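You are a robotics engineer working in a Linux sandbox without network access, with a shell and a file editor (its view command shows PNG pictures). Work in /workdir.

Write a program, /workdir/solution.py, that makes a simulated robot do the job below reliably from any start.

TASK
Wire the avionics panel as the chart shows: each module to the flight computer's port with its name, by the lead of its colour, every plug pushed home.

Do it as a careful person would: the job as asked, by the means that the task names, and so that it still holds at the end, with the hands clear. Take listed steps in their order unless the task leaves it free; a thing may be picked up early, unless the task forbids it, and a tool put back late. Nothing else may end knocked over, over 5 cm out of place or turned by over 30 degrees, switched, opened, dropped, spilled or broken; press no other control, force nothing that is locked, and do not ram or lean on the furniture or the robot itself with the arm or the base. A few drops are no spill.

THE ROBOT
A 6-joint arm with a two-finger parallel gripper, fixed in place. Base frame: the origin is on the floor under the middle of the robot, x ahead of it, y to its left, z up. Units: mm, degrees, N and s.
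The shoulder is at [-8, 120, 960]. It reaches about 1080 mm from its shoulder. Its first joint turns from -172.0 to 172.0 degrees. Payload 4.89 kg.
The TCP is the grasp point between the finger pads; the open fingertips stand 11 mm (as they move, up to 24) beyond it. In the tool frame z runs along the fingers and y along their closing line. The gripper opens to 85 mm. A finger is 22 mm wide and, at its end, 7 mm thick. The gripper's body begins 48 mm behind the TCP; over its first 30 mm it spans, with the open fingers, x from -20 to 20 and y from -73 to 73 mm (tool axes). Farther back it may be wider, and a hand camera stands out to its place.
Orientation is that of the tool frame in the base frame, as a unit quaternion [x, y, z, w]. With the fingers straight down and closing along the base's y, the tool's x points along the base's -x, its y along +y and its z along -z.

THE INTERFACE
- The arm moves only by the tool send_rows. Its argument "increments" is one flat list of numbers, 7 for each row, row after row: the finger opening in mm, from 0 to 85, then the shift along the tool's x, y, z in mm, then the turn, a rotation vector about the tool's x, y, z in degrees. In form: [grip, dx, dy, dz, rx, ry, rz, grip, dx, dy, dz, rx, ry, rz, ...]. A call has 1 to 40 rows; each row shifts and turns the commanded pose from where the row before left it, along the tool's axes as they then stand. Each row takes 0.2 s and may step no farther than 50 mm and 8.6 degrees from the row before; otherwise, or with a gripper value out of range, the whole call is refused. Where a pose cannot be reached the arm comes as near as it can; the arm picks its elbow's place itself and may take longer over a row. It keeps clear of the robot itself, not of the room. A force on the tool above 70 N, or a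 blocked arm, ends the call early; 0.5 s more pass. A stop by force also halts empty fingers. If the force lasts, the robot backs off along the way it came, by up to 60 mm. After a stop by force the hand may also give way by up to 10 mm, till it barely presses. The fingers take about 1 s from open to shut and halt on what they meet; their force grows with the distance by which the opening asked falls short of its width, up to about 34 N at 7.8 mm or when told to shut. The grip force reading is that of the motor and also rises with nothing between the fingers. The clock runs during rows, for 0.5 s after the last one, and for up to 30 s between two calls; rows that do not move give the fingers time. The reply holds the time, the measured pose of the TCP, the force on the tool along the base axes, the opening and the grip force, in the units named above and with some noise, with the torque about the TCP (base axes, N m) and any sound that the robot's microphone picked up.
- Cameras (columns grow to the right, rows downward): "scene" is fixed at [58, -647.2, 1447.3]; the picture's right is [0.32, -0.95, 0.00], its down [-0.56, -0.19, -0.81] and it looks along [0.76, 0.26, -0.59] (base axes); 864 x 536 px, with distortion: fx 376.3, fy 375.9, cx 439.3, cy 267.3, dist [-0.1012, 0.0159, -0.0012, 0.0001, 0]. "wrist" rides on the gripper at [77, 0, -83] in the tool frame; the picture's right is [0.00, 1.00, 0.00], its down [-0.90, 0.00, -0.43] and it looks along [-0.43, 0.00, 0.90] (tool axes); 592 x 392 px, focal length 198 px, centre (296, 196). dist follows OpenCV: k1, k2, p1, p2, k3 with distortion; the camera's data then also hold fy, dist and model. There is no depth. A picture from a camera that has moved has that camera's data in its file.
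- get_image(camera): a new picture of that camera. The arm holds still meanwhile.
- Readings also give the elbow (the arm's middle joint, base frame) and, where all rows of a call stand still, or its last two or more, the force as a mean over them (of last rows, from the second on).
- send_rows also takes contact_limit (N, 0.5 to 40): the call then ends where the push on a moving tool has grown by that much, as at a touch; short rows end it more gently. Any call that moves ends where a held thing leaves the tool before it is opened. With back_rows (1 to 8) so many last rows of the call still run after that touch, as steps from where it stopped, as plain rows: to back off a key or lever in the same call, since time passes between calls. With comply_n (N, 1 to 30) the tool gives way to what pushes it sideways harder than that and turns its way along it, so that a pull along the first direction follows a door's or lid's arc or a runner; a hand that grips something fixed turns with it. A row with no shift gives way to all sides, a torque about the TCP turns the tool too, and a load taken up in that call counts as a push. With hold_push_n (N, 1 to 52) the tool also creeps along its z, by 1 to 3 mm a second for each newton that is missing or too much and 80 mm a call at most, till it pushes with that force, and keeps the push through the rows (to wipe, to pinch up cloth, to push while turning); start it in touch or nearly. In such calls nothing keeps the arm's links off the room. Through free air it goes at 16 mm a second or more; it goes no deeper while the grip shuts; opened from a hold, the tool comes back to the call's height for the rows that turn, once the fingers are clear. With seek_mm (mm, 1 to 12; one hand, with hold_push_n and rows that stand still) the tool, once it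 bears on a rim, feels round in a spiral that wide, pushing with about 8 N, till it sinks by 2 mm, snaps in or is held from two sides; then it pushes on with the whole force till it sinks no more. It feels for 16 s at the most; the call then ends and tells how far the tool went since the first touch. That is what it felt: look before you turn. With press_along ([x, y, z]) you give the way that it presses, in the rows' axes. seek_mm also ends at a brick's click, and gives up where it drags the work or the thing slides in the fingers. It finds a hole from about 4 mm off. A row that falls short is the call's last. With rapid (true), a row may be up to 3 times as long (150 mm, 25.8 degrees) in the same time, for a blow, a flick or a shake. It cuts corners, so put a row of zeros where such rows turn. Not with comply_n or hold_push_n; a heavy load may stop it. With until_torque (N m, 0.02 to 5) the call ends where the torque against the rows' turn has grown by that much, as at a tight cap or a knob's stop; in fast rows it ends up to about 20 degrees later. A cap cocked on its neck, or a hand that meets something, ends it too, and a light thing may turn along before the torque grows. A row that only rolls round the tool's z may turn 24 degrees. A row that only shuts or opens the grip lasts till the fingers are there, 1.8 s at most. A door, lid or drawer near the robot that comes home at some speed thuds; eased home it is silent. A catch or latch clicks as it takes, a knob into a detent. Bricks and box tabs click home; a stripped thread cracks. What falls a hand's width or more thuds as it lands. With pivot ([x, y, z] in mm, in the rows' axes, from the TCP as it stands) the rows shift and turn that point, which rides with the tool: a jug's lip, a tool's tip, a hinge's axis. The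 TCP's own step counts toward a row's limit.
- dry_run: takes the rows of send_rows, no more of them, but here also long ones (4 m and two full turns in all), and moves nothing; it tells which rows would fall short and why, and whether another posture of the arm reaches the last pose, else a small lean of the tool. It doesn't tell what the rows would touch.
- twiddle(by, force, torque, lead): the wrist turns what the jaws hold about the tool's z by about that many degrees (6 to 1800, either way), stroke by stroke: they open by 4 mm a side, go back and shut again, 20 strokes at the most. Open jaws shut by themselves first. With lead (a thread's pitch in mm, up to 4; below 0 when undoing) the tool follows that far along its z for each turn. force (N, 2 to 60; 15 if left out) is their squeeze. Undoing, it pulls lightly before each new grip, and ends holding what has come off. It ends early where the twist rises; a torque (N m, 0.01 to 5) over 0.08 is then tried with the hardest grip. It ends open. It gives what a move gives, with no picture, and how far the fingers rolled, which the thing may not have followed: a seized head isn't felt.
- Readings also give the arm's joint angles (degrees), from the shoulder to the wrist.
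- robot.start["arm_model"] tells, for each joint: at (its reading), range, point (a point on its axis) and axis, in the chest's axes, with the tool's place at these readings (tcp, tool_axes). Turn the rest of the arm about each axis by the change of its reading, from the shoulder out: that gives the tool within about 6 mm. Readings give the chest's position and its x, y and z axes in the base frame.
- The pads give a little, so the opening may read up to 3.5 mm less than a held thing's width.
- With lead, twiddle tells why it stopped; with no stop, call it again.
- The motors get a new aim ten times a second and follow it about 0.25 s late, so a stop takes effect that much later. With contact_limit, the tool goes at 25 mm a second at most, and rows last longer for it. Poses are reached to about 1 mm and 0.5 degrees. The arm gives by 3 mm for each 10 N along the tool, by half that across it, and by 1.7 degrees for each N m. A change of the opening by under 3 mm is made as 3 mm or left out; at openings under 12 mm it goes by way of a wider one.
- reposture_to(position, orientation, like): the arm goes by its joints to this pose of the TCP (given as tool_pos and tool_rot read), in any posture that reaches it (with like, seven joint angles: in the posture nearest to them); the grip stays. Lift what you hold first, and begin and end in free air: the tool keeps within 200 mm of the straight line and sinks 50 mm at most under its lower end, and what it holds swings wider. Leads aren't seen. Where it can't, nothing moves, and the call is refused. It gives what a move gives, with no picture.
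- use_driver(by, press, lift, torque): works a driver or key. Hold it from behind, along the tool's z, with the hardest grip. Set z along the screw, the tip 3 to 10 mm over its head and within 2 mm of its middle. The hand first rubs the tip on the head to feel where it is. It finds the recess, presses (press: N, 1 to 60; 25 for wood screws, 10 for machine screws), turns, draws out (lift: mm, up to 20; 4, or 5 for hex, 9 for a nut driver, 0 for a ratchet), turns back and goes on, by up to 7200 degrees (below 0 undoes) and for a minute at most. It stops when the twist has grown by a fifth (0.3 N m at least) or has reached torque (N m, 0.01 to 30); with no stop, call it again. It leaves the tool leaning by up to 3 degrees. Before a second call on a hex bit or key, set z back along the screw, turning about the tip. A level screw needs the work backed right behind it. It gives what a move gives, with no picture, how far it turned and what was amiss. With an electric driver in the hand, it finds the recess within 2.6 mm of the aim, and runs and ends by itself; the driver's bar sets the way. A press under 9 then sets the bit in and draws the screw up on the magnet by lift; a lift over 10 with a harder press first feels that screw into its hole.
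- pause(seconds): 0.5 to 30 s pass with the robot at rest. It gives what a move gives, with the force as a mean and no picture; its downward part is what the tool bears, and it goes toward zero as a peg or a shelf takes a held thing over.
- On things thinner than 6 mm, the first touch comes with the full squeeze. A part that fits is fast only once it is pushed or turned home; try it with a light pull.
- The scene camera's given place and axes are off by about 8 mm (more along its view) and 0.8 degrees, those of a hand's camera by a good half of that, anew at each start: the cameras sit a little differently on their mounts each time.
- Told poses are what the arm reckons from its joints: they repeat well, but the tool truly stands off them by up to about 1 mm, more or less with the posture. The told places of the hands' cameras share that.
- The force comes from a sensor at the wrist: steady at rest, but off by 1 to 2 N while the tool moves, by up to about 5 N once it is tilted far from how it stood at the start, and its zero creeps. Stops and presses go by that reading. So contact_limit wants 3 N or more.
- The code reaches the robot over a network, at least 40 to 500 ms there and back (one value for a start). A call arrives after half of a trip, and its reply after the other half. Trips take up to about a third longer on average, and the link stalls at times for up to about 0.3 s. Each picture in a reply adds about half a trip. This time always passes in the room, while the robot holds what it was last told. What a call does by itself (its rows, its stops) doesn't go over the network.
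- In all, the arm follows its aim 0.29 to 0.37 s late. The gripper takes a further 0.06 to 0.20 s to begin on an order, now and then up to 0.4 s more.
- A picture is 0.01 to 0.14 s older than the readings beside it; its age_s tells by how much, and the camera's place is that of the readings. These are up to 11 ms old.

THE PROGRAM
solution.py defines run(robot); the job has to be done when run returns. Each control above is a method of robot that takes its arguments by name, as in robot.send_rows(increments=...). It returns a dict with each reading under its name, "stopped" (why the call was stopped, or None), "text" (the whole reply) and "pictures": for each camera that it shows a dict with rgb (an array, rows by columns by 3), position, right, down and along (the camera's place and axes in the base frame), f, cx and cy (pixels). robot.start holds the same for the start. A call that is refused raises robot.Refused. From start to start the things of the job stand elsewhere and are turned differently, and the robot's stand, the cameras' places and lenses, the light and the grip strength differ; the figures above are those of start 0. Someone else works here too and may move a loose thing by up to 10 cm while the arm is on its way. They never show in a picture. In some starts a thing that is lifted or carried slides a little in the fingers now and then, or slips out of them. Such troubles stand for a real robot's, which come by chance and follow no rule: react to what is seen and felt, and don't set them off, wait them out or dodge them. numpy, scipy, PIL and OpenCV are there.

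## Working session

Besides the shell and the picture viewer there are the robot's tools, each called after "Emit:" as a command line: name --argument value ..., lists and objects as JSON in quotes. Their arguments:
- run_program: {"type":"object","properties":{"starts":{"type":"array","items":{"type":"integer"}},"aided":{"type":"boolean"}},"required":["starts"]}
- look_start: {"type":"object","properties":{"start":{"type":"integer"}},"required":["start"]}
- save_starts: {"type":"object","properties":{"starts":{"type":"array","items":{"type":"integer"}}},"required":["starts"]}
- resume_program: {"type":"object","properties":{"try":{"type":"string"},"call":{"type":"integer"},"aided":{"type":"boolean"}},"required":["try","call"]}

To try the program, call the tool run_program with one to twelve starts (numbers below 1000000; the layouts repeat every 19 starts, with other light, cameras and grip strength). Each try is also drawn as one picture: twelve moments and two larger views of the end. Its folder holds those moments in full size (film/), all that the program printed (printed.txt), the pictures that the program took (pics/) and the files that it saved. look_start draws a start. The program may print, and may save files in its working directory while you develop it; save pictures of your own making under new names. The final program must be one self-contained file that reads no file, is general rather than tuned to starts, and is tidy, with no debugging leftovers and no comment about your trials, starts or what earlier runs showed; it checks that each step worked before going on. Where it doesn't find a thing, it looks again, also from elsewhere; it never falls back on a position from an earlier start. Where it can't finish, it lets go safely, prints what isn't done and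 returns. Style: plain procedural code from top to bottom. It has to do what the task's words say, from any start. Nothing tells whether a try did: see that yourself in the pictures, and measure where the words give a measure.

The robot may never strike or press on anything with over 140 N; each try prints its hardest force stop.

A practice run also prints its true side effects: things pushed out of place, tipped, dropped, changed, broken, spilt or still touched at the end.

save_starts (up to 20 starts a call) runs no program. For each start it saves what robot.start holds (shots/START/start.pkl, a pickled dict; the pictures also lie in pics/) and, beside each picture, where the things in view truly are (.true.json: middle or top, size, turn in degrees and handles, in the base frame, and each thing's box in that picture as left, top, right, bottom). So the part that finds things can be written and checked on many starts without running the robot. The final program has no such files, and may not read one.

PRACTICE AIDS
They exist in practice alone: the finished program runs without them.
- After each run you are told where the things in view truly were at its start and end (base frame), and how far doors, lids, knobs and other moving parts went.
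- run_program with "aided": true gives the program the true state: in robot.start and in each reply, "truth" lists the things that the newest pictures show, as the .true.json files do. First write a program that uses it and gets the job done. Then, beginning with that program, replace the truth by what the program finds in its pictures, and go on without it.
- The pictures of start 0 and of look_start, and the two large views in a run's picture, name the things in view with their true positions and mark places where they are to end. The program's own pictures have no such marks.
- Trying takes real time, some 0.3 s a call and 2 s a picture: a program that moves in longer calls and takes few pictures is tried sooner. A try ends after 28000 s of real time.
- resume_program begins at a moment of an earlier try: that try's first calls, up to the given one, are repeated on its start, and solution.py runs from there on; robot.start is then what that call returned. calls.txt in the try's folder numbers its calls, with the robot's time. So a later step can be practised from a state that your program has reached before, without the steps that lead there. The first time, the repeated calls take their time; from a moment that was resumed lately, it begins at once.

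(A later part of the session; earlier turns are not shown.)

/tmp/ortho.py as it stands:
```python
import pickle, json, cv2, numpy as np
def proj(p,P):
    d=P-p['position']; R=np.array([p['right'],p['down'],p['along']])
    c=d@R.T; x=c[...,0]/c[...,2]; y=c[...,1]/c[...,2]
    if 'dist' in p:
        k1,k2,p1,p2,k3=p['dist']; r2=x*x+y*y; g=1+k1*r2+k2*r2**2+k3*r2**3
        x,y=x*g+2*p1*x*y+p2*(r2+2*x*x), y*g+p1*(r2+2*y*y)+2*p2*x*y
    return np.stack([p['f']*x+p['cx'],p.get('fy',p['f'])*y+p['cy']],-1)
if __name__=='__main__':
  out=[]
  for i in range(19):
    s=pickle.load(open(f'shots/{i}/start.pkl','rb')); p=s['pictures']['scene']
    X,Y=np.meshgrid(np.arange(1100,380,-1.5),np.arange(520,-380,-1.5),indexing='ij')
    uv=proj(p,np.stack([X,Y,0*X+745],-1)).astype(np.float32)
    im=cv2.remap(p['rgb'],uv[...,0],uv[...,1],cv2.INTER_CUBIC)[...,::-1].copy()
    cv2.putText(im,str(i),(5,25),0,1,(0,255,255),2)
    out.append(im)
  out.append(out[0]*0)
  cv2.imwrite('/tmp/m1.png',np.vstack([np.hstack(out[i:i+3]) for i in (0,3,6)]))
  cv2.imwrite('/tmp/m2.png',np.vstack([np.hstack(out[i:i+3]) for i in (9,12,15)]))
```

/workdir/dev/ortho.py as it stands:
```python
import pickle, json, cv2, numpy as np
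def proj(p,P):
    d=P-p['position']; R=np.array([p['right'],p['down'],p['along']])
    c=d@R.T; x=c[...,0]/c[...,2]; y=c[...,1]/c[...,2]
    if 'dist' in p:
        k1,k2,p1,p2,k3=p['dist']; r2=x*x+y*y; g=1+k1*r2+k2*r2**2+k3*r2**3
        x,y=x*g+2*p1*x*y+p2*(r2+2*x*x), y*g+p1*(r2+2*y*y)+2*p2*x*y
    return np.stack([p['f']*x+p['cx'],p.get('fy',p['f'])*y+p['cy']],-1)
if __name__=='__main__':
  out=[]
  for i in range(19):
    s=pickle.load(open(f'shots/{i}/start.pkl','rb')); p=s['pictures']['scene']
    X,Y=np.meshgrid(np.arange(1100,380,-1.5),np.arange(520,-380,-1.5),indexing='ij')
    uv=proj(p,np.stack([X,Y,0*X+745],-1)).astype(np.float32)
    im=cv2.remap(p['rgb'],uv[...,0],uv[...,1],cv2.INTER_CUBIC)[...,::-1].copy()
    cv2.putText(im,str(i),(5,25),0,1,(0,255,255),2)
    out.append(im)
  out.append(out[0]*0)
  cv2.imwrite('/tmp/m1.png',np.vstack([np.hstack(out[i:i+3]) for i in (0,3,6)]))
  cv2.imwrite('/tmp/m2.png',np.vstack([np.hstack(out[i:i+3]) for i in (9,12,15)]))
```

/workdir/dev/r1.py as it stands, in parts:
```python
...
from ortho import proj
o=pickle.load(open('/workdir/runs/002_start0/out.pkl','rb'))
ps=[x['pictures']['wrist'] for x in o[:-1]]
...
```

Emit:
run_program --starts '[0]' --aided true

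```text
start 0: the program ran to its end; ended at 160 s after 93 calls; force stops 0; side effects: none; picture: runs/003_start0/film.png
truly, at the start (base frame, mm): blue lead middle [500.0, 224.0, 742.0]; blue plug middle [625.0, 251.0, 745.0], turned -91.0 degrees; blue plug middle [625.0, 195.0, 745.0], turned -91.0 degrees; yellow lead middle [637.0, 103.0, 743.0]; yellow plug middle [733.0, 188.0, 745.0], turned -61.0 degrees; yellow plug middle [760.0, 139.0, 745.0], turned -61.0 degrees; green lead middle [506.0, -78.0, 743.0]; green plug middle [636.0, -75.0, 746.0], turned -101.0 degrees; green plug middle [625.0, -130.0, 746.0], turned -101.0 degrees; white lead middle [467.0, -257.0, 742.0]; white plug middle [580.0, -196.0, 745.0], turned -74.0 degrees; white plug middle [595.0, -250.0, 745.0], turned -74.0 degrees; red lead middle [589.0, -16.0, 743.0]; red plug middle [703.0, 41.0, 746.0], turned -73.0 degrees; red plug middle [728.0, -41.0, 746.0], turned -73.0 degrees
truly, at the end (base frame, mm): blue lead middle [500.0, 224.0, 742.0]; blue plug middle [625.0, 251.0, 745.0], turned -91.0 degrees; blue plug middle [625.0, 195.0, 745.0], turned -91.0 degrees; yellow lead middle [637.0, 103.0, 743.0]; yellow plug middle [733.0, 188.0, 745.0], turned -61.0 degrees; yellow plug middle [760.0, 139.0, 745.0], turned -61.0 degrees; green lead middle [506.0, -78.0, 743.0]; green plug middle [636.0, -75.0, 746.0], turned -101.0 degrees; green plug middle [625.0, -130.0, 746.0], turned -101.0 degrees; white lead middle [467.0, -257.0, 742.0]; white plug middle [580.0, -196.0, 745.0], turned -74.0 degrees; white plug middle [595.0, -250.0, 745.0], turned -74.0 degrees; red lead middle [589.0, -16.0, 743.0]; red plug middle [703.0, 41.0, 746.0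], turned -73.0 degrees; red plug middle [728.0, -41.0, 746.0], turned -73.0 degrees; wiring chart middle [974.0, 81.0, 873.0], turned -89.0 degrees
23 0.  ] F [-0.4, 0.0, -0.1] T [-0.03, -0.04, -0.01] w 0.0 24.8 None t 133.1 ['mean force: [-0.43, 0.11, -0.32]']
move [ 740. -170.  800.] -> [740.0, -169.9, 799.9] [ 0.11 -0.23  0.11] F [0.8, -0.1, -0.5] T [0.01, 0.11, 0.0] w 0.0 24.5 None t 134.9 ['mean force: [-0.12, -0.13, -0.16]']
move [740.  40. 800.] -> [740.1, 39.7, 800.3] [ 0.11 -0.23  0.11] F [0.1, -0.7, -0.9] T [0.09, 0.01, -0.01] w 0.0 24.7 None t 137.4 ['mean force: [0.08, 0.32, -0.6]']
move [750.  40. 790.] -> [750.1, 39.7, 790.5] [ 0.11 -0.23  0.11] F [-0.3, -0.3, -0.5] T [0.01, -0.02, 0.01] w 0.0 25.0 None t 139.0 ['mean force: [0.23, -0.29, -0.42]']
move [785.  40. 790.] -> [768.4, 39.8, 790.5] [ 0.11 -0.23  0.11] F [-0.6, -0.4, -0.8] T [0.01, -0.03, 0.02] w 0.0 24.7 stopped in row 22: the force on the tool changed by as much as was asked; the commanded pose now lies on the row's line, as far along as the tool got t 144.2 ["stopped in row 22: the force on the tool changed by as much as was asked; the commanded pose now lies on the row's line, as far along as the tool got"]
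pause -> [768.4, 39.8, 790.5] [ 0.11 -0.23  0.11] F [-0.4, -0.3, -0.7] T [0.02, -0.04, 0.02] w 0.0 25.0 None t 145.4 ['mean force: [-0.48, -0.24, -0.75]']
move [740.  40. 800.] -> [740.2, 40.6, 800.2] [ 0.11  0.23 -0.11] F [0.6, -0.6, -0.5] T [0.07, 0.1, -0.01] w 0.0 24.3 None t 147.3 ['mean force: [-0.32, -0.24, -0.24]']
move [740. 250. 800.] -> [740.1, 250.0, 799.9] [ 0.11  0.23 -0.11] F [0.3, -0.4, -0.2] T [0.05, 0.02, 0.01] w 0.0 25.1 None t 149.9 ['mean force: [0.21, 0.23, -0.43]']
move [750. 250. 790.] -> [750.3, 250.1, 790.0] [ 0.11  0.23 -0.11] F [0.0, 0.0, -0.4] T [-0.01, -0.01, -0.01] w 0.0 24.9 None t 151.4 ['mean force: [0.04, -0.05, -0.21]']
move [785. 250. 790.] -> [768.5, 250.0, 789.9] [ 0.11  0.23 -0.11] F [-1.2, -0.5, -0.6] T [0.07, -0.08, 0.01] w 0.0 25.3 stopped in row 22: the force on the tool changed by as much as was asked; the commanded pose now lies on the row's line, as far along as the tool got t 156.5 ["stopped in row 22: the force on the tool changed by as much as was asked; the commanded pose now lies on the row's line, as far along as the tool got"]
pause -> [768.5, 250.1, 789.9] [ 0.11  0.23 -0.11] F [-1.0, -0.3, -0.4] T [0.03, -0.14, 0.01] w 0.0 25.5 None t 157.7 ['mean force: [-0.89, -0.51, -0.37]']
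move [740. 250. 800.] -> [740.5, 249.8, 800.2] [-0.46 -0.23  0.12] F [0.0, -0.3, -0.3] T [0.04, 0.01, 0.0] w 0.0 24.5 None t 159.6 ['mean force: [-0.08, -0.36, -0.27]']
real 74.66447043418884
```

```bash
cd /workdir; cat runs/$(ls runs | tail -1)/printed.txt
```

```text
move [ 600.    0. 1000.] -> [599.7, -0.2, 999.7] [0.   0.23 0.11] F [-0.1, -0.3, -0.2] T [0.02, 0.0, -0.01] w 85.1 0.1 None t 3.0 []
move [730. 250. 800.] -> [729.6, 250.6, 799.9] [ -0.09 -29.91  -0.09] F [0.3, 0.4, -0.5] T [-0.08, 0.0, 0.0] w 85.1 0.0 None t 6.0 []
move [730. 170. 800.] -> [730.0, 170.1, 799.9] [-1.300e-01 -3.002e+01  3.000e-02] F [-0.1, 0.8, -0.9] T [-0.13, -0.05, -0.04] w 85.1 0.0 None t 7.9 []
move [740.  80. 790.] -> [739.7, 79.7, 789.7] [ -0.14 -39.99   0.05] F [0.4, 0.0, -1.4] T [0.0, -0.06, 0.04] w 85.1 0.0 None t 10.0 []
move [740.   0. 790.] -> [740.2, 0.3, 789.8] [ -0.14 -39.99   0.05] F [0.1, 0.7, -0.6] T [-0.09, -0.05, -0.01] w 85.1 0.0 None t 11.8 []
move [740. -90. 790.] -> [740.1, -90.1, 789.9] [ -0.14 -39.99   0.05] F [0.6, 0.0, -1.3] T [-0.01, -0.04, 0.05] w 85.1 0.1 None t 13.9 []
move [ 740. -170.  790.] -> [739.3, -170.5, 790.0] [ -0.19 -39.99   0.19] F [0.7, -0.2, -1.6] T [0.02, -0.05, 0.06] w 85.1 0.0 None t 15.9 []
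move [ 740. -250.  790.] -> [739.2, -250.5, 789.7] [ -0.33 -39.99   0.24] F [0.7, 0.5, -0.7] T [-0.09, 0.01, -0.01] w 85.1 0.0 None t 17.8 []
move [ 730. -200.  810.] -> [729.4, -199.9, 810.2] [ 30.   -19.96   0.14] F [0.5, -0.1, -0.5] T [0.03, 0.05, 0.01] w 85.1 0.1 None t 20.3 []
move [730. -60. 810.] -> [729.5, -59.8, 810.4] [-30.16 -20.11   0.17] F [0.2, 0.5, -0.5] T [-0.07, -0.01, -0.03] w 85.1 0.1 None t 23.4 []
move [700.   0. 830.] -> [699.7, 0.5, 830.2] [ 4.490e+01 -2.973e+01  1.000e-02] F [0.8, -0.5, -0.9] T [0.09, 0.04, 0.11] w 85.1 0.0 None t 26.9 []
move [700.  60. 830.] -> [700.2, 60.2, 830.1] [-45.38 -29.95   0.21] F [0.2, 0.3, -0.9] T [-0.08, -0.03, 0.0] w 85.1 0.0 None t 30.8 []
move [720. 160. 820.] -> [720.4, 160.5, 820.7] [ 29.96 -19.94  20.21] F [0.1, -0.7, 0.0] T [0.08, 0.0, 0.06] w 85.1 0.1 None t 34.5 []
move [720. 100. 820.] -> [720.1, 100.9, 820.6] [ -0.05 -29.82 -24.98] F [0.1, 0.2, -0.7] T [-0.08, -0.02, -0.01] w 85.1 0.1 None t 37.8 []
move [720.  30. 820.] -> [719.8, 30.3, 820.0] [ -0.19 -29.86  24.9 ] F [0.0, 0.5, -1.4] T [-0.01, -0.1, 0.01] w 85.1 0.0 None t 40.7 []
move [740.  40. 830.] -> [739.7, 40.3, 829.9] [-0.34  0.11 -0.11] F [-0.1, -0.2, -0.3] T [0.03, -0.03, 0.0] w 85.1 0.1 None t 43.1 []
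move [760.  40. 860.] -> [759.9, 40.2, 860.5] [-0.34  0.11 -0.11] F [-0.1, -0.4, -0.4] T [0.05, 0.0, -0.01] w 85.1 0.1 None t 44.8 []
move [790.  40. 900.] -> [790.0, 40.1, 900.3] [-0.34 15.06  0.07] F [0.2, -0.7, -0.1] T [0.09, 0.04, -0.04] w 85.1 0.1 None t 46.7 []
move [680.  40. 820.] -> [680.0, 40.7, 820.3] [ -0.54 -44.92   0.1 ] F [0.3, 0.4, -1.4] T [-0.06, -0.13, 0.02] w 85.1 0.1 None t 49.7 []
move [780. 160. 880.] -> [780.9, 160.7, 879.8] [-0.23  0.34 -0.12] F [-0.1, -1.1, -0.3] T [0.15, -0.04, 0.01] w 85.1 0.0 None t 52.4 []
move [ 780. -150.  900.] -> [779.5, -150.5, 900.3] [-0.34  0.34 -0.  ] F [-0.2, 0.0, -0.3] T [0.0, -0.02, 0.0] w 85.1 0.1 None t 55.5 []
move [ 680. -150.  820.] -> [679.4, -150.1, 820.3] [-0.23  0.23 -0.  ] F [0.2, 0.1, -0.3] T [-0.03, 0.05, 0.02] w 85.1 0.1 None t 57.5 []
move [ 700. -150.  775.] -> [699.0, -149.8, 774.9] [-0.23  0.34 -0.  ] F [-0.2, 0.3, 0.3] T [-0.05, -0.03, 0.02] w 85.1 0.0 None t 59.9 ['mean force: [0.16, -0.03, 0.06]']
move [ 700. -150.  745.] -> [699.0, -149.4, 750.3] [-0.23  0.34 -0.  ] F [0.4, 0.0, 0.3] T [-0.02, 0.01, 0.02] w 85.1 0.1 stopped in row 29: the force on the tool changed by as much as was asked; the commanded pose now lies on the row's line, as far along as the tool got t 66.8 ["stopped in row 29: the force on the tool changed by as much as was asked; the commanded pose now lies on the row's line, as far along as the tool got"]
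pause -> [699.0, -149.4, 750.3] [-0.23  0.34 -0.  ] F [0.4, 0.0, 0.1] T [-0.02, 0.02, 0.03] w 85.1 0.4 None t 68.1 ['mean force: [0.51, -0.11, 0.24]']
move [ 700. -150.  775.] -> [700.1, -150.1, 774.2] [ 0.11 -0.23  0.11] F [0.0, 0.2, -0.2] T [-0.03, 0.0, -0.01] w 50.4 0.1 None t 70.2 ['mean force: [-0.07, 0.11, -0.2]']
move [ 700. -150.  745.] -> [700.4, -150.3, 760.2] [ 0.11 -0.23 -0.  ] F [-0.1, 0.1, -0.2] T [0.0, -0.04, 0.02] w 50.4 0.1 stopped in row 18: the force on the tool changed by as much as was asked; the commanded pose now lies on the row's line, as far along as the tool got t 74.9 ["stopped in row 18: the force on the tool changed by as much as was asked; the commanded pose now lies on the row's line, as far along as the tool got"]
pause -> [700.4, -150.3, 760.2] [ 0.11 -0.23 -0.  ] F [-0.4, -0.1, -0.3] T [0.02, -0.05, 0.01] w 50.4 0.2 None t 76.2 ['mean force: [-0.21, -0.01, -0.23]']
move [ 700. -150.  775.] -> [700.4, -150.6, 774.5] [ 0.11 -0.23 -0.  ] F [0.3, -0.1, -0.8] T [0.02, 0.04, -0.02] w 40.5 0.1 None t 78.4 ['mean force: [0.22, -0.18, -0.59]']
move [ 700. -150.  745.] -> [700.1, -150.2, 761.9] [ 0.11 -0.23 -0.  ] F [0.5, -0.3, 0.6] T [0.02, 0.02, 0.0] w 40.5 0.3 stopped in row 17: the force on the tool changed by as much as was asked; the commanded pose now lies on the row's line, as far along as the tool got t 82.8 ["stopped in row 17: the force on the tool changed by as much as was asked; the commanded pose now lies on the row's line, as far along as the tool got"]
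pause -> [700.1, -150.2, 762.0] [ 0.11 -0.23 -0.  ] F [0.0, 0.2, 0.3] T [-0.04, 0.0, 0.0] w 40.5 0.0 None t 84.0 ['mean force: [0.36, 0.01, 0.43]']
move [ 700. -150.  775.] -> [700.2, -150.5, 774.5] [ 0.11  0.23 -0.11] F [0.0, -0.5, -0.4] T [0.09, 0.0, -0.01] w 32.5 0.1 None t 86.2 ['mean force: [-0.25, -0.28, -0.33]']
move [ 700. -150.  745.] -> [700.0, -150.3, 762.5] [ 0.11  0.23 -0.11] F [0.1, -0.3, 0.5] T [0.04, -0.01, 0.02] w 32.5 0.1 stopped in row 16: the force on the tool changed by as much as was asked; the commanded pose now lies on the row's line, as far along as the tool got t 90.5 ["stopped in row 16: the force on the tool changed by as much as was asked; the commanded pose now lies on the row's line, as far along as the tool got"]
pause -> [700.0, -150.3, 762.5] [ 0.11  0.23 -0.11] F [0.2, -0.3, 0.3] T [0.05, 0.0, 0.02] w 32.5 0.3 None t 91.8 ['mean force: [0.13, -0.06, 0.44]']
move [ 700. -150.  775.] -> [700.0, -149.6, 774.7] [-0.34  0.23 -0.12] F [-0.2, 0.2, -0.8] T [-0.04, -0.05, -0.01] w 25.3 0.1 None t 93.9 ['mean force: [-0.29, 0.09, -0.49]']
move [ 700. -150.  745.] -> [699.8, -149.6, 763.1] [-0.34  0.23 -0.12] F [0.4, -0.1, 0.5] T [0.01, 0.04, 0.01] w 25.3 0.0 stopped in row 15: the force on the tool changed by as much as was asked; the commanded pose now lies on the row's line, as far along as the tool got t 98.1 ["stopped in row 15: the force on the tool changed by as much as was asked; the commanded pose now lies on the row's line, as far along as the tool got"]
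pause -> [699.8, -149.6, 763.1] [-0.34  0.23 -0.12] F [0.0, -0.4, -0.1] T [0.06, 0.0, 0.01] w 25.3 0.0 None t 99.4 ['mean force: [-0.02, -0.18, 0.12]']
move [ 700. -150.  775.] -> [699.8, -150.5, 775.0] [ 0.11 -0.34  0.11] F [-0.4, 0.0, -0.6] T [0.01, -0.06, 0.0] w 17.3 0.0 None t 101.5 ['mean force: [-0.23, -0.07, -0.54]']
move [ 700. -150.  745.] -> [700.0, -150.5, 763.7] [ 0.11 -0.34  0.11] F [-0.1, 0.1, 0.8] T [-0.04, -0.04, 0.03] w 17.3 0.1 stopped in row 15: the force on the tool changed by as much as was asked; the commanded pose now lies on the row's line, as far along as the tool got t 105.7 ["stopped in row 15: the force on the tool changed by as much as was asked; the commanded pose now lies on the row's line, as far along as the tool got"]
pause -> [700.0, -150.5, 763.7] [ 0.11 -0.34  0.11] F [-0.4, -0.1, 0.5] T [0.01, -0.05, 0.03] w 17.3 0.0 None t 107.0 ['mean force: [-0.23, 0.01, 0.34]']
move [ 700. -150.  775.] -> [699.7, -149.4, 774.8] [ 0.11  0.23 -0.11] F [-0.1, 0.0, -0.2] T [-0.03, -0.01, 0.0] w 13.1 0.0 None t 109.1 ['mean force: [-0.14, 0.01, -0.15]']
move [ 700. -150.  745.] -> [700.1, -150.2, 763.6] [ 0.11  0.23 -0.11] F [0.2, -0.3, 0.2] T [0.03, 0.0, 0.0] w 13.1 0.0 stopped in row 14: the force on the tool changed by as much as was asked; the commanded pose now lies on the row's line, as far along as the tool got t 113.1 ["stopped in row 14: the force on the tool changed by as much as was asked; the commanded pose now lies on the row's line, as far along as the tool got"]
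pause -> [700.1, -150.2, 763.6] [ 0.11  0.23 -0.11] F [0.0, -0.2, 0.0] T [0.02, 0.0, 0.0] w 13.1 0.0 None t 114.3 ['mean force: [0.16, -0.26, -0.1]']
move [ 700. -150.  775.] -> [699.7, -149.3, 774.9] [-0.34 -0.34  0.12] F [0.1, -0.3, -0.6] T [0.04, 0.0, -0.02] w 0.0 24.4 None t 116.5 ['mean force: [-0.22, -0.36, -0.47]']
move [ 700. -150.  745.] -> [699.7, -149.5, 763.1] [-0.34 -0.23  0.12] F [0.8, -0.1, 1.0] T [-0.04, 0.06, 0.03] w 0.0 25.2 stopped in row 15: the force on the tool changed by as much as was asked; the commanded pose now lies on the row's line, as far along as the tool got t 120.7 ["stopped in row 15: the force on the tool changed by as much as was asked; the commanded pose now lies on the row's line, as far along as the tool got"]
pause -> [699.7, -149.5, 763.1] [-0.34 -0.34  0.12] F [0.4, -0.2, 0.4] T [-0.01, 0.07, 0.02] w 0.0 24.6 None t 121.9 ['mean force: [0.35, -0.09, 0.35]']
move [ 740. -150.  800.] -> [740.3, -149.6, 799.9] [0.11 0.23 0.  ] F [-0.4, -0.1, -0.6] T [0.0, -0.07, -0.01] w 0.0 24.1 None t 123.7 ['mean force: [0.12, 0.24, -0.26]']
move [ 740. -170.  800.] -> [740.5, -169.9, 800.1] [0.11 0.23 0.  ] F [0.0, -0.3, 0.1] T [0.03, 0.01, 0.01] w 0.0 24.5 None t 125.2 ['mean force: [-0.14, -0.29, -0.33]']
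move [ 750. -170.  790.] -> [750.4, -170.3, 789.8] [0.11 0.23 0.  ] F [0.0, -0.1, -0.2] T [0.0, 0.01, 0.0] w 0.0 24.4 None t 126.7 ['mean force: [0.12, -0.31, -0.18]']
move [ 785. -170.  790.] -> [768.4, -169.6, 789.7] [0.11 0.23 0.  ] F [-0.5, 0.0, -0.5] T [-0.06, -0.02, -0.01] w 0.0 24.7 stopped in row 21: the force on the tool changed by as much as was asked; the commanded pose now lies on the row's line, as far along as the tool got t 131.8 ["stopped in row 21: the force on the tool changed by as much as was asked; the commanded pose now lies on the row's line, as far along as the tool got"]
pause -> [768.4, -169.6, 789.7] [0.11 0.23 0.  ] F [-0.4, 0.0, -0.1] T [-0.03, -0.04, -0.01] w 0.0 24.8 None t 133.1 ['mean force: [-0.43, 0.11, -0.32]']
move [ 740. -170.  800.] -> [740.0, -169.9, 799.9] [ 0.11 -0.23  0.11] F [0.8, -0.1, -0.5] T [0.01, 0.11, 0.0] w 0.0 24.5 None t 134.9 ['mean force: [-0.12, -0.13, -0.16]']
move [740.  40. 800.] -> [740.1, 39.7, 800.3] [ 0.11 -0.23  0.11] F [0.1, -0.7, -0.9] T [0.09, 0.01, -0.01] w 0.0 24.7 None t 137.4 ['mean force: [0.08, 0.32, -0.6]']
move [750.  40. 790.] -> [750.1, 39.7, 790.5] [ 0.11 -0.23  0.11] F [-0.3, -0.3, -0.5] T [0.01, -0.02, 0.01] w 0.0 25.0 None t 139.0 ['mean force: [0.23, -0.29, -0.42]']
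move [785.  40. 790.] -> [768.4, 39.8, 790.5] [ 0.11 -0.23  0.11] F [-0.6, -0.4, -0.8] T [0.01, -0.03, 0.02] w 0.0 24.7 stopped in row 22: the force on the tool changed by as much as was asked; the commanded pose now lies on the row's line, as far along as the tool got t 144.2 ["stopped in row 22: the force on the tool changed by as much as was asked; the commanded pose now lies on the row's line, as far along as the tool got"]
pause -> [768.4, 39.8, 790.5] [ 0.11 -0.23  0.11] F [-0.4, -0.3, -0.7] T [0.02, -0.04, 0.02] w 0.0 25.0 None t 145.4 ['mean force: [-0.48, -0.24, -0.75]']
move [740.  40. 800.] -> [740.2, 40.6, 800.2] [ 0.11  0.23 -0.11] F [0.6, -0.6, -0.5] T [0.07, 0.1, -0.01] w 0.0 24.3 None t 147.3 ['mean force: [-0.32, -0.24, -0.24]']
move [740. 250. 800.] -> [740.1, 250.0, 799.9] [ 0.11  0.23 -0.11] F [0.3, -0.4, -0.2] T [0.05, 0.02, 0.01] w 0.0 25.1 None t 149.9 ['mean force: [0.21, 0.23, -0.43]']
move [750. 250. 790.] -> [750.3, 250.1, 790.0] [ 0.11  0.23 -0.11] F [0.0, 0.0, -0.4] T [-0.01, -0.01, -0.01] w 0.0 24.9 None t 151.4 ['mean force: [0.04, -0.05, -0.21]']
move [785. 250. 790.] -> [768.5, 250.0, 789.9] [ 0.11  0.23 -0.11] F [-1.2, -0.5, -0.6] T [0.07, -0.08, 0.01] w 0.0 25.3 stopped in row 22: the force on the tool changed by as much as was asked; the commanded pose now lies on the row's line, as far along as the tool got t 156.5 ["stopped in row 22: the force on the tool changed by as much as was asked; the commanded pose now lies on the row's line, as far along as the tool got"]
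pause -> [768.5, 250.1, 789.9] [ 0.11  0.23 -0.11] F [-1.0, -0.3, -0.4] T [0.03, -0.14, 0.01] w 0.0 25.5 None t 157.7 ['mean force: [-0.89, -0.51, -0.37]']
move [740. 250. 800.] -> [740.5, 249.8, 800.2] [-0.46 -0.23  0.12] F [0.0, -0.3, -0.3] T [0.04, 0.01, 0.0] w 0.0 24.5 None t 159.6 ['mean force: [-0.08, -0.36, -0.27]']
real 74.66447043418884
```

```bash
cd /workdir/dev; cat > r2.py <<'E'
import pickle,cv2,numpy as np
from ortho import proj
from scipy.spatial.transform import Rotation as Rot
o=pickle.load(open('/workdir/runs/003_start0/out.pkl','rb'))
for x in o:
    p=x['pictures']['wrist']; R=Rot.from_quat(x['tool_rot']).as_matrix()
    C=np.array([p['right'],p['down'],p['along']]).T
    print(np.round(R.T@(p['position']-x['tool_pos']),2),np.round(Rot.from_matrix(R.T@C).as_euler('ZXY',degrees=True),2),p['age_s'])
ps=[x['pictures']['wrist'] for x in o]
out=[]
for p in ps[:7]:
    Z,Y=np.meshgrid(np.arange(810,735,-1/3),np.arange(300,-280,-1/3),indexing='ij')
    uv=proj(p,np.stack([0*Z+771.5,Y,Z],-1)).astype(np.float32)
    out.append(cv2.remap(p['rgb'],uv[...,0],uv[...,1],cv2.INTER_CUBIC)[...,::-1])
cv2.imwrite('/tmp/m1.png',np.vstack(out))
E
python3 r2.py
```

```text
[ 77.55   0.49 -82.79] [ 9.005e+01 -2.546e+01  6.000e-02] 0.052
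[ 77.94   0.51 -82.79] [ 8.998e+01 -2.534e+01 -2.000e-02] 0.045
[ 77.79   0.8  -83.25] [ 9.006e+01 -2.543e+01 -3.000e-02] 0.023
[ 78.61   0.1  -83.68] [ 9.006e+01 -2.539e+01 -4.000e-02] 0.037
[ 77.93   0.7  -83.24] [ 9.008e+01 -2.538e+01 -1.000e-02] 0.038
[ 77.58   1.1  -83.2 ] [ 90.01 -25.41  -0.12] 0.045
[ 77.92   0.8  -83.1 ] [ 8.996e+01 -2.538e+01 -5.000e-02] 0.032
[ 77.21   0.87 -82.61] [ 90.03 -25.37  -0.  ] 0.028
[ 7.761e+01 -7.000e-02 -8.252e+01] [ 9.002e+01 -2.536e+01 -4.000e-02] 0.033
[ 77.3    1.03 -82.38] [ 90.11 -25.44   0.  ] 0.052
[ 7.806e+01  8.000e-02 -8.307e+01] [ 89.94 -25.41  -0.1 ] 0.05
[ 77.74   0.47 -82.25] [ 9.005e+01 -2.551e+01 -4.000e-02] 0.037
[ 78.18   0.7  -83.07] [ 89.91 -25.46  -0.13] 0.043
[ 77.69   0.49 -82.62] [ 9.005e+01 -2.538e+01 -2.000e-02] 0.023
[ 77.47   0.47 -82.35] [ 8.999e+01 -2.549e+01 -4.000e-02] 0.026
[ 77.87   0.17 -82.05] [ 9.000e+01 -2.548e+01 -1.000e-02] 0.048
[ 77.55   0.39 -82.28] [ 9.004e+01 -2.535e+01  6.000e-02] 0.045
[ 77.76   0.28 -82.91] [ 8.998e+01 -2.543e+01  1.000e-02] 0.033
[ 77.3    0.43 -82.44] [ 9.005e+01 -2.541e+01  1.000e-02] 0.027
[ 77.2    0.34 -82.54] [ 8.991e+01 -2.541e+01 -5.000e-02] 0.021
[ 77.6    0.39 -82.54] [ 9.003e+01 -2.543e+01 -6.000e-02] 0.047
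[ 77.67   0.32 -82.71] [ 8.999e+01 -2.542e+01 -7.000e-02] 0.039
[ 77.87   0.46 -82.71] [ 9.004e+01 -2.541e+01  4.000e-02] 0.026
[ 77.53   0.49 -82.69] [ 9.001e+01 -2.539e+01 -2.000e-02] 0.038
[ 77.74   0.57 -82.59] [ 9.005e+01 -2.541e+01 -2.000e-02] 0.053
[ 77.41   0.62 -82.56] [ 9.001e+01 -2.537e+01 -2.000e-02] 0.051
[ 77.53   0.39 -82.49] [ 9.002e+01 -2.545e+01  5.000e-02] 0.029
[ 77.71   0.6  -82.67] [ 90.07 -25.32  -0.  ] 0.03
[ 77.63   0.35 -82.69] [ 9.000e+01 -2.542e+01 -6.000e-02] 0.031
[ 77.57   0.62 -82.61] [ 8.999e+01 -2.540e+01 -3.000e-02] 0.023
[ 77.33   0.49 -82.69] [ 9.000e+01 -2.541e+01  2.000e-02] 0.049
```

View /tmp/m1.png

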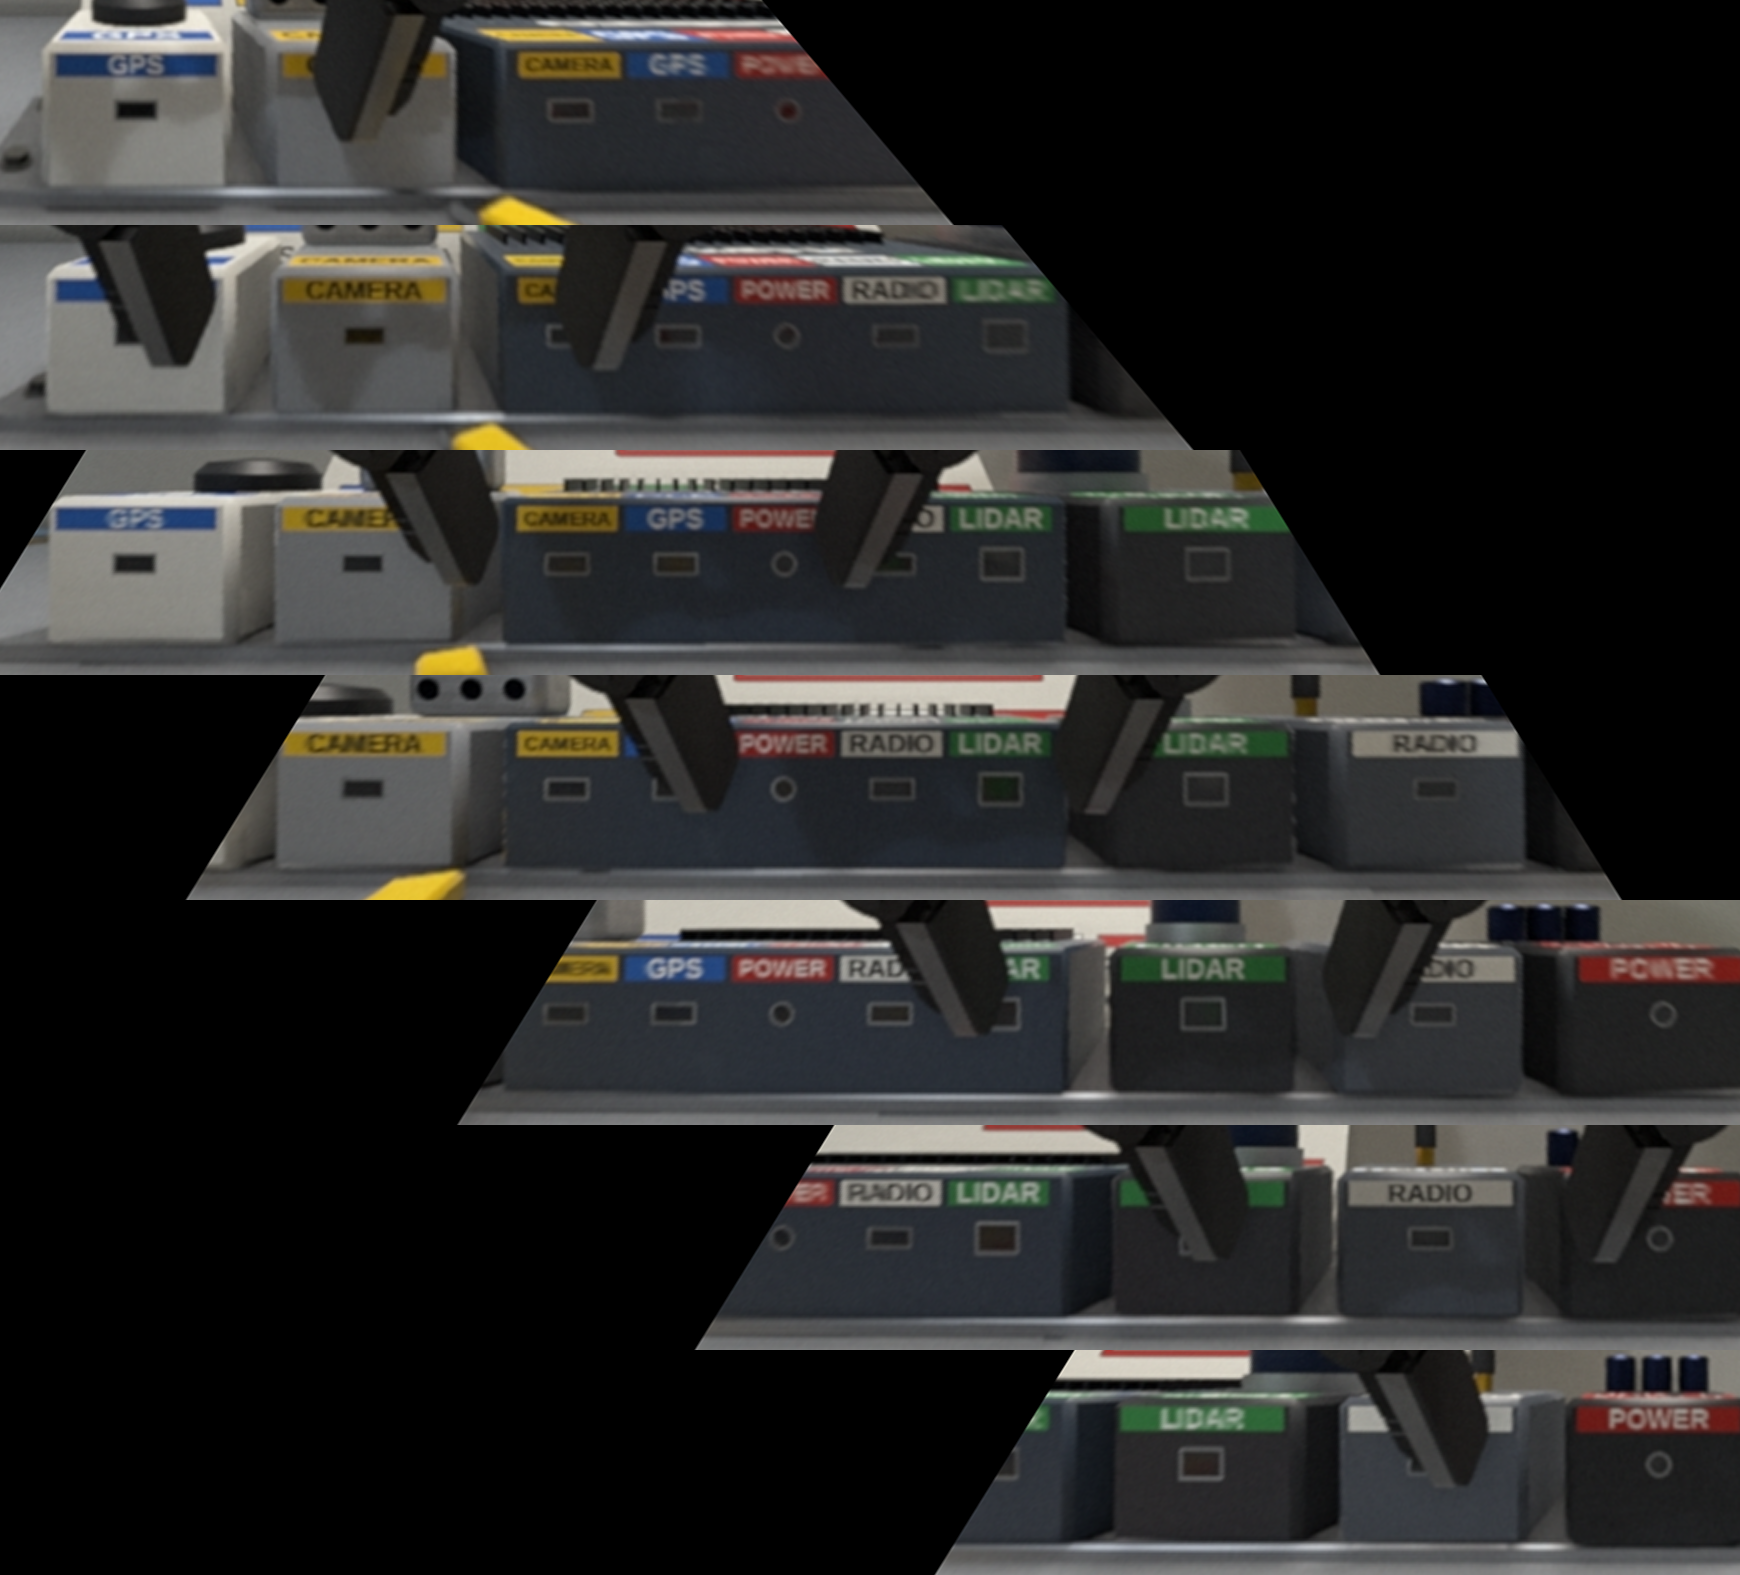

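```bash
cd /workdir/dev; cat > cal0.py <<'E'
import pickle,cv2,numpy as np,sys
from scipy.spatial.transform import Rotation as Rot
from scipy.optimize import least_squares
PORTS=[(216,'A'),(140,'A'),(72,'A'),(36,'A'),(0,'O'),(-36,'A'),(-72,'B'),(-140,'B'),(-216,'A'),(-292,'O')]
HOLE={'A':(13,5.5),'B':(13,9.5),'O':(6.5,6.5)}
def cam(p,m):
    C=np.array([p['right'],p['down'],p['along']]).T
    return p['position']+C@m[:3], C@Rot.from_rotvec(m[3:6],degrees=True).as_matrix(), p['f']*(1+m[6]/100)
def proj(c,P):
    q=(P-c[0])@c[1]; return c[2]*q[...,:2]/q[...,2:]+[296,196]
def panel_pt(pan,y,z):
    a=np.radians(pan[3]); return np.stack([pan[0]-np.sin(a)*y,pan[1]+np.cos(a)*y,pan[2]+z],-1)
RES=0.25
def templ(kind,blur):
    w,h=HOLE[kind]
    Z,Y=np.meshgrid(np.arange(-h/2-3.5,h/2+3.51,RES),np.arange(-w/2-3.5,w/2+3.51,RES),indexing='ij')
    d=np.hypot(Y,Z)-w/2 if kind=='O' else np.maximum(abs(Y)-w/2,abs(Z)-h/2)
    hole=np.clip(.5-d/RES,0,1); out=np.clip(.5-(d-1)/RES,0,1)
    B=[np.ones_like(Y),Y,Z]+[cv2.GaussianBlur(a,(0,0),blur/RES) for a in (hole,out-hole)]
    Q,_=np.linalg.qr(np.array([b.ravel() for b in B]).T)
    return [q.reshape(Y.shape).astype(np.float32) for q in Q.T]
mask=np.zeros((392,592),np.uint8)
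cv2.fillPoly(mask,[np.array([(0,350),(70,295),(130,285),(195,220),(235,222),(235,262),(205,335),(225,345),(370,345),(390,335),(362,262),(362,222),(400,220),(465,285),(525,295),(592,350),(592,392),(0,392)])],1)
def find(p,c,pan,k,rng=4):
    y0,kind=PORTS[k]; T=templ(kind,0.6); h,w=T[0].shape; n=int(rng/RES)
    Z,Y=np.meshgrid((np.arange(h+2*n)-(h-1)/2-n)*RES,(np.arange(w+2*n)-(w-1)/2-n)*RES,indexing='ij')
    P=panel_pt(pan,Y+y0,Z)
    if ((P-c[0])@c[1][:,2]).min()<20: return
    uv=proj(c,P).astype(np.float32)
    if cv2.remap(mask,uv[...,0],uv[...,1],cv2.INTER_NEAREST,borderValue=1).any(): return
    g=cv2.remap(np.log(p['rgb'].astype(np.float32).mean(2)+8),uv[...,0],uv[...,1],cv2.INTER_CUBIC); g-=g.mean()
    r=[cv2.matchTemplate(g,t,cv2.TM_CCORR) for t in T]
    tot=cv2.matchTemplate(g*g,np.ones_like(T[0]),cv2.TM_CCORR)-r[0]**2-r[1]**2-r[2]**2
    s=(r[3]**2+r[4]**2)/tot
    i,j=np.unravel_index(s.argmax(),s.shape)
    if min(i,j)==0 or i==2*n or j==2*n: return
    di=.5*(s[i-1,j]-s[i+1,j])/(s[i-1,j]-2*s[i,j]+s[i+1,j]); dj=.5*(s[i,j-1]-s[i,j+1])/(s[i,j-1]-2*s[i,j]+s[i,j+1])
    return proj(c,panel_pt(pan,np.array(y0+(j+dj-n)*RES),np.array((i+di-n)*RES))),s[i,j]
if __name__=='__main__':
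    o=pickle.load(open('/workdir/runs/003_start0/out.pkl','rb'))
    ps=[x['pictures']['wrist'] for x in o[:20]]
    x=np.array([0,0,0,0,0,0,0, 771.5,38.7,772.5,0.])
    for it in range(4):
        obs=[]
        for i,p in enumerate(ps[:7] if it==0 else ps):
            c=cam(p,x[:7])
            for k in range(10):
                r=find(p,c,x[7:],k,4 if it<2 else 2)
                if r and r[1]>.45: obs.append((i,k,*r))
        def res(x,fs=100):
            return np.concatenate([proj(cam(ps[i],x[:7]),panel_pt(x[7:],np.array(PORTS[k][0]*1.),np.array(0.)))-uv for i,k,uv,s in obs]+[x[:3]/50,x[3:6]/5,x[6:7]*fs])
        x=least_squares(res,x,loss='soft_l1',f_scale=.3).x
        print(len(obs),np.round(x,2),np.median(abs(res(x))))
    r=res(x)[:-7].reshape(-1,2)
    for i in range(20): print(i,[(k,*np.round(r[n],2).tolist(),round(float(s),2)) for n,(ii,k,uv,s) in enumerate(obs) if ii==i])
    y=least_squares(res,x,loss='soft_l1',f_scale=.3,args=(0.01,)).x; print(np.round(y,2),np.median(abs(res(y))))
    np.save('x0.npy',x)
E
python3 cal0.py
```

```text
25 [-6.3000e-01  4.7300e+00  6.1400e+00 -1.1000e-01  5.0000e-02 -4.0000e-02
  0.0000e+00  7.7835e+02  3.8440e+01  7.7436e+02 -8.0000e-02] 0.08599001152185792
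94 [-1.1400e+00  1.9200e+00  7.0300e+00 -5.3000e-01  1.1000e-01 -3.0000e-02
 -0.0000e+00  7.7815e+02  3.7960e+01  7.7248e+02 -4.0000e-02] 0.13100818708392126
96 [-1.1000e+00  1.9800e+00  6.9800e+00 -5.2000e-01  1.2000e-01 -3.0000e-02
 -0.0000e+00  7.7815e+02  3.8050e+01  7.7252e+02 -4.0000e-02] 0.13225101012847063
96 [-1.1000e+00  1.9700e+00  6.9800e+00 -5.2000e-01  1.2000e-01 -3.0000e-02
 -0.0000e+00  7.7815e+02  3.8050e+01  7.7251e+02 -4.0000e-02] 0.13361564777261492
0 [(0, 0.13, -0.22, 0.95), (2, 0.05, -0.15, 0.91), (3, 0.0, -0.18, 0.78), (4, -0.21, -0.13, 0.76)]
1 [(1, 0.28, 0.03, 0.96), (4, 0.11, -0.04, 0.87), (5, -0.02, 0.01, 0.87), (6, 0.11, 0.09, 0.72)]
2 [(0, -0.22, -0.09, 0.99), (2, -0.14, 0.02, 0.92), (3, 0.01, 0.1, 0.93), (6, -0.21, -0.02, 0.82), (7, -0.41, 0.01, 0.86)]
3 [(1, 0.08, -0.04, 0.99), (2, 0.14, 0.08, 0.92), (5, 0.18, 0.01, 0.93), (8, -0.02, 0.04, 0.93)]
4 [(3, -0.49, -0.2, 0.89), (4, -0.38, -0.13, 0.84), (7, -0.43, -0.04, 0.88), (9, -0.57, 0.04, 0.95)]
5 [(5, -0.52, -0.51, 0.89), (6, -0.64, -0.3, 0.84), (8, -0.63, -0.26, 0.93)]
6 [(7, -0.49, -0.12, 0.84), (9, -0.46, 0.25, 0.97)]
7 [(8, -0.23, -0.06, 0.88)]
8 [(4, 0.36, -0.02, 0.87), (7, 0.1, 0.12, 0.8)]
9 [(1, -0.0, 0.13, 0.89), (2, -0.09, 0.21, 0.71), (3, 0.12, 0.42, 0.71), (4, -0.09, 0.17, 0.74), (6, -0.49, 0.32, 0.78), (7, -1.38, 0.13, 0.81)]
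10 [(2, -0.14, 0.04, 0.87), (3, -0.08, -0.03, 0.84), (4, -0.19, 0.02, 0.83), (5, 0.05, -0.1, 0.72), (6, 0.19, -0.13, 0.57), (7, -0.05, -0.13, 0.5)]
11 [(0, 0.31, 0.17, 0.92), (1, 0.39, 0.24, 0.94), (3, 0.4, 0.3, 0.91)]
12 [(2, 0.01, 0.07, 0.83), (3, 0.1, 0.02, 0.81), (4, 0.09, 0.05, 0.8), (5, -0.01, 0.07, 0.7), (6, 0.16, 0.03, 0.65), (7, 0.03, -0.09, 0.62), (8, 0.65, 0.2, 0.58), (9, -0.1, 0.05, 0.8)]
13 [(0, 0.24, -0.01, 0.89), (1, 0.18, 0.0, 0.93), (2, 0.06, 0.04, 0.78), (3, 0.02, 0.08, 0.79), (4, -0.15, 0.07, 0.74), (7, -0.95, 0.27, 0.82)]
14 [(0, -0.27, -0.2, 0.95), (1, -0.01, -0.14, 0.95), (3, 0.02, -0.32, 0.76), (4, -0.03, -0.18, 0.7), (7, -0.07, -0.24, 0.7), (8, 0.2, -0.3, 0.72)]
15 [(0, 0.2, 0.23, 0.93), (1, 0.29, 0.21, 0.94), (2, 0.15, 0.27, 0.64), (3, 0.26, 0.19, 0.64), (4, 0.14, 0.13, 0.71), (5, 0.38, 0.2, 0.59), (6, -0.16, 0.54, 0.54), (7, 0.22, -0.11, 0.72), (8, 0.46, -0.1, 0.47)]
16 [(1, -0.12, 0.11, 0.47), (7, -1.29, 0.2, 0.46)]
17 [(0, 0.37, 0.07, 0.95), (1, 0.39, 0.13, 0.95), (3, 0.2, -0.01, 0.7), (4, 0.25, 0.09, 0.72), (5, 0.14, -0.17, 0.83), (7, 0.05, 0.16, 0.8), (8, 0.04, 0.09, 0.88), (9, -0.14, 0.04, 0.89)]
18 [(0, 0.01, -0.13, 0.96), (1, 0.24, -0.08, 0.95), (2, -0.11, 0.01, 0.64), (3, 0.14, -0.51, 0.61), (4, -0.31, -0.1, 0.73), (5, 0.18, -0.45, 0.7), (6, 0.37, -0.25, 0.82), (7, 0.3, -0.18, 0.78)]
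19 [(4, 0.56, -0.23, 0.73), (5, 0.32, 0.07, 0.6), (6, 0.02, 0.01, 0.56), (7, 0.06, 0.14, 0.77), (9, 0.01, -0.1, 0.85)]
[-1.1000e+00  1.9900e+00  7.0600e+00 -5.2000e-01  1.2000e-01 -3.0000e-02
 -6.0000e-02  7.7815e+02  3.8060e+01  7.7253e+02 -4.0000e-02] 0.1383047068052008
```

```bash
cd /workdir/dev; cat > r3.py <<'E'
from cal0 import *
x=np.load('x0.npy')
o=pickle.load(open('/workdir/runs/002_start0/out.pkl','rb'))
ps=[a['pictures']['wrist'] for a in o[:-1]]
out=[]
for i,(cx,cy,yaw),zs in [(9,(625,195,-1),(750,747.3)),(11,(625,-130,-11),(753,751)),(12,(703,41,17),(752,748.5)),(5,(703,41,17),(752,748.5))]:
  for z in zs:
    p=ps[i];c=cam(p,x[:7])
    U,V=np.meshgrid(np.arange(30,-45,-.1),np.arange(11,-11,-.1),indexing='ij')
    a=np.radians(yaw)
    P=np.stack([cx+U*np.cos(a)-V*np.sin(a),cy+U*np.sin(a)+V*np.cos(a),0*U+z],-1)
    uv=proj(c,P).astype(np.float32)
    im=cv2.remap(p['rgb'],uv[...,0],uv[...,1],cv2.INTER_CUBIC)[...,::-1].copy()
    for u in range(-40,30,5):
        cv2.line(im,(0,(30-u)*10),(15,(30-u)*10),(0,255,255),1); cv2.putText(im,str(u),(16,(30-u)*10+4),0,.4,(0,255,255))
    for v in range(-10,11,5): cv2.line(im,((11-v)*10,0),((11-v)*10,20),(0,255,255),1)
    out.append(im)
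cv2.imwrite('/tmp/m1.png',np.hstack(out))
E
python3 r3.py
```

```text
(no output)
```

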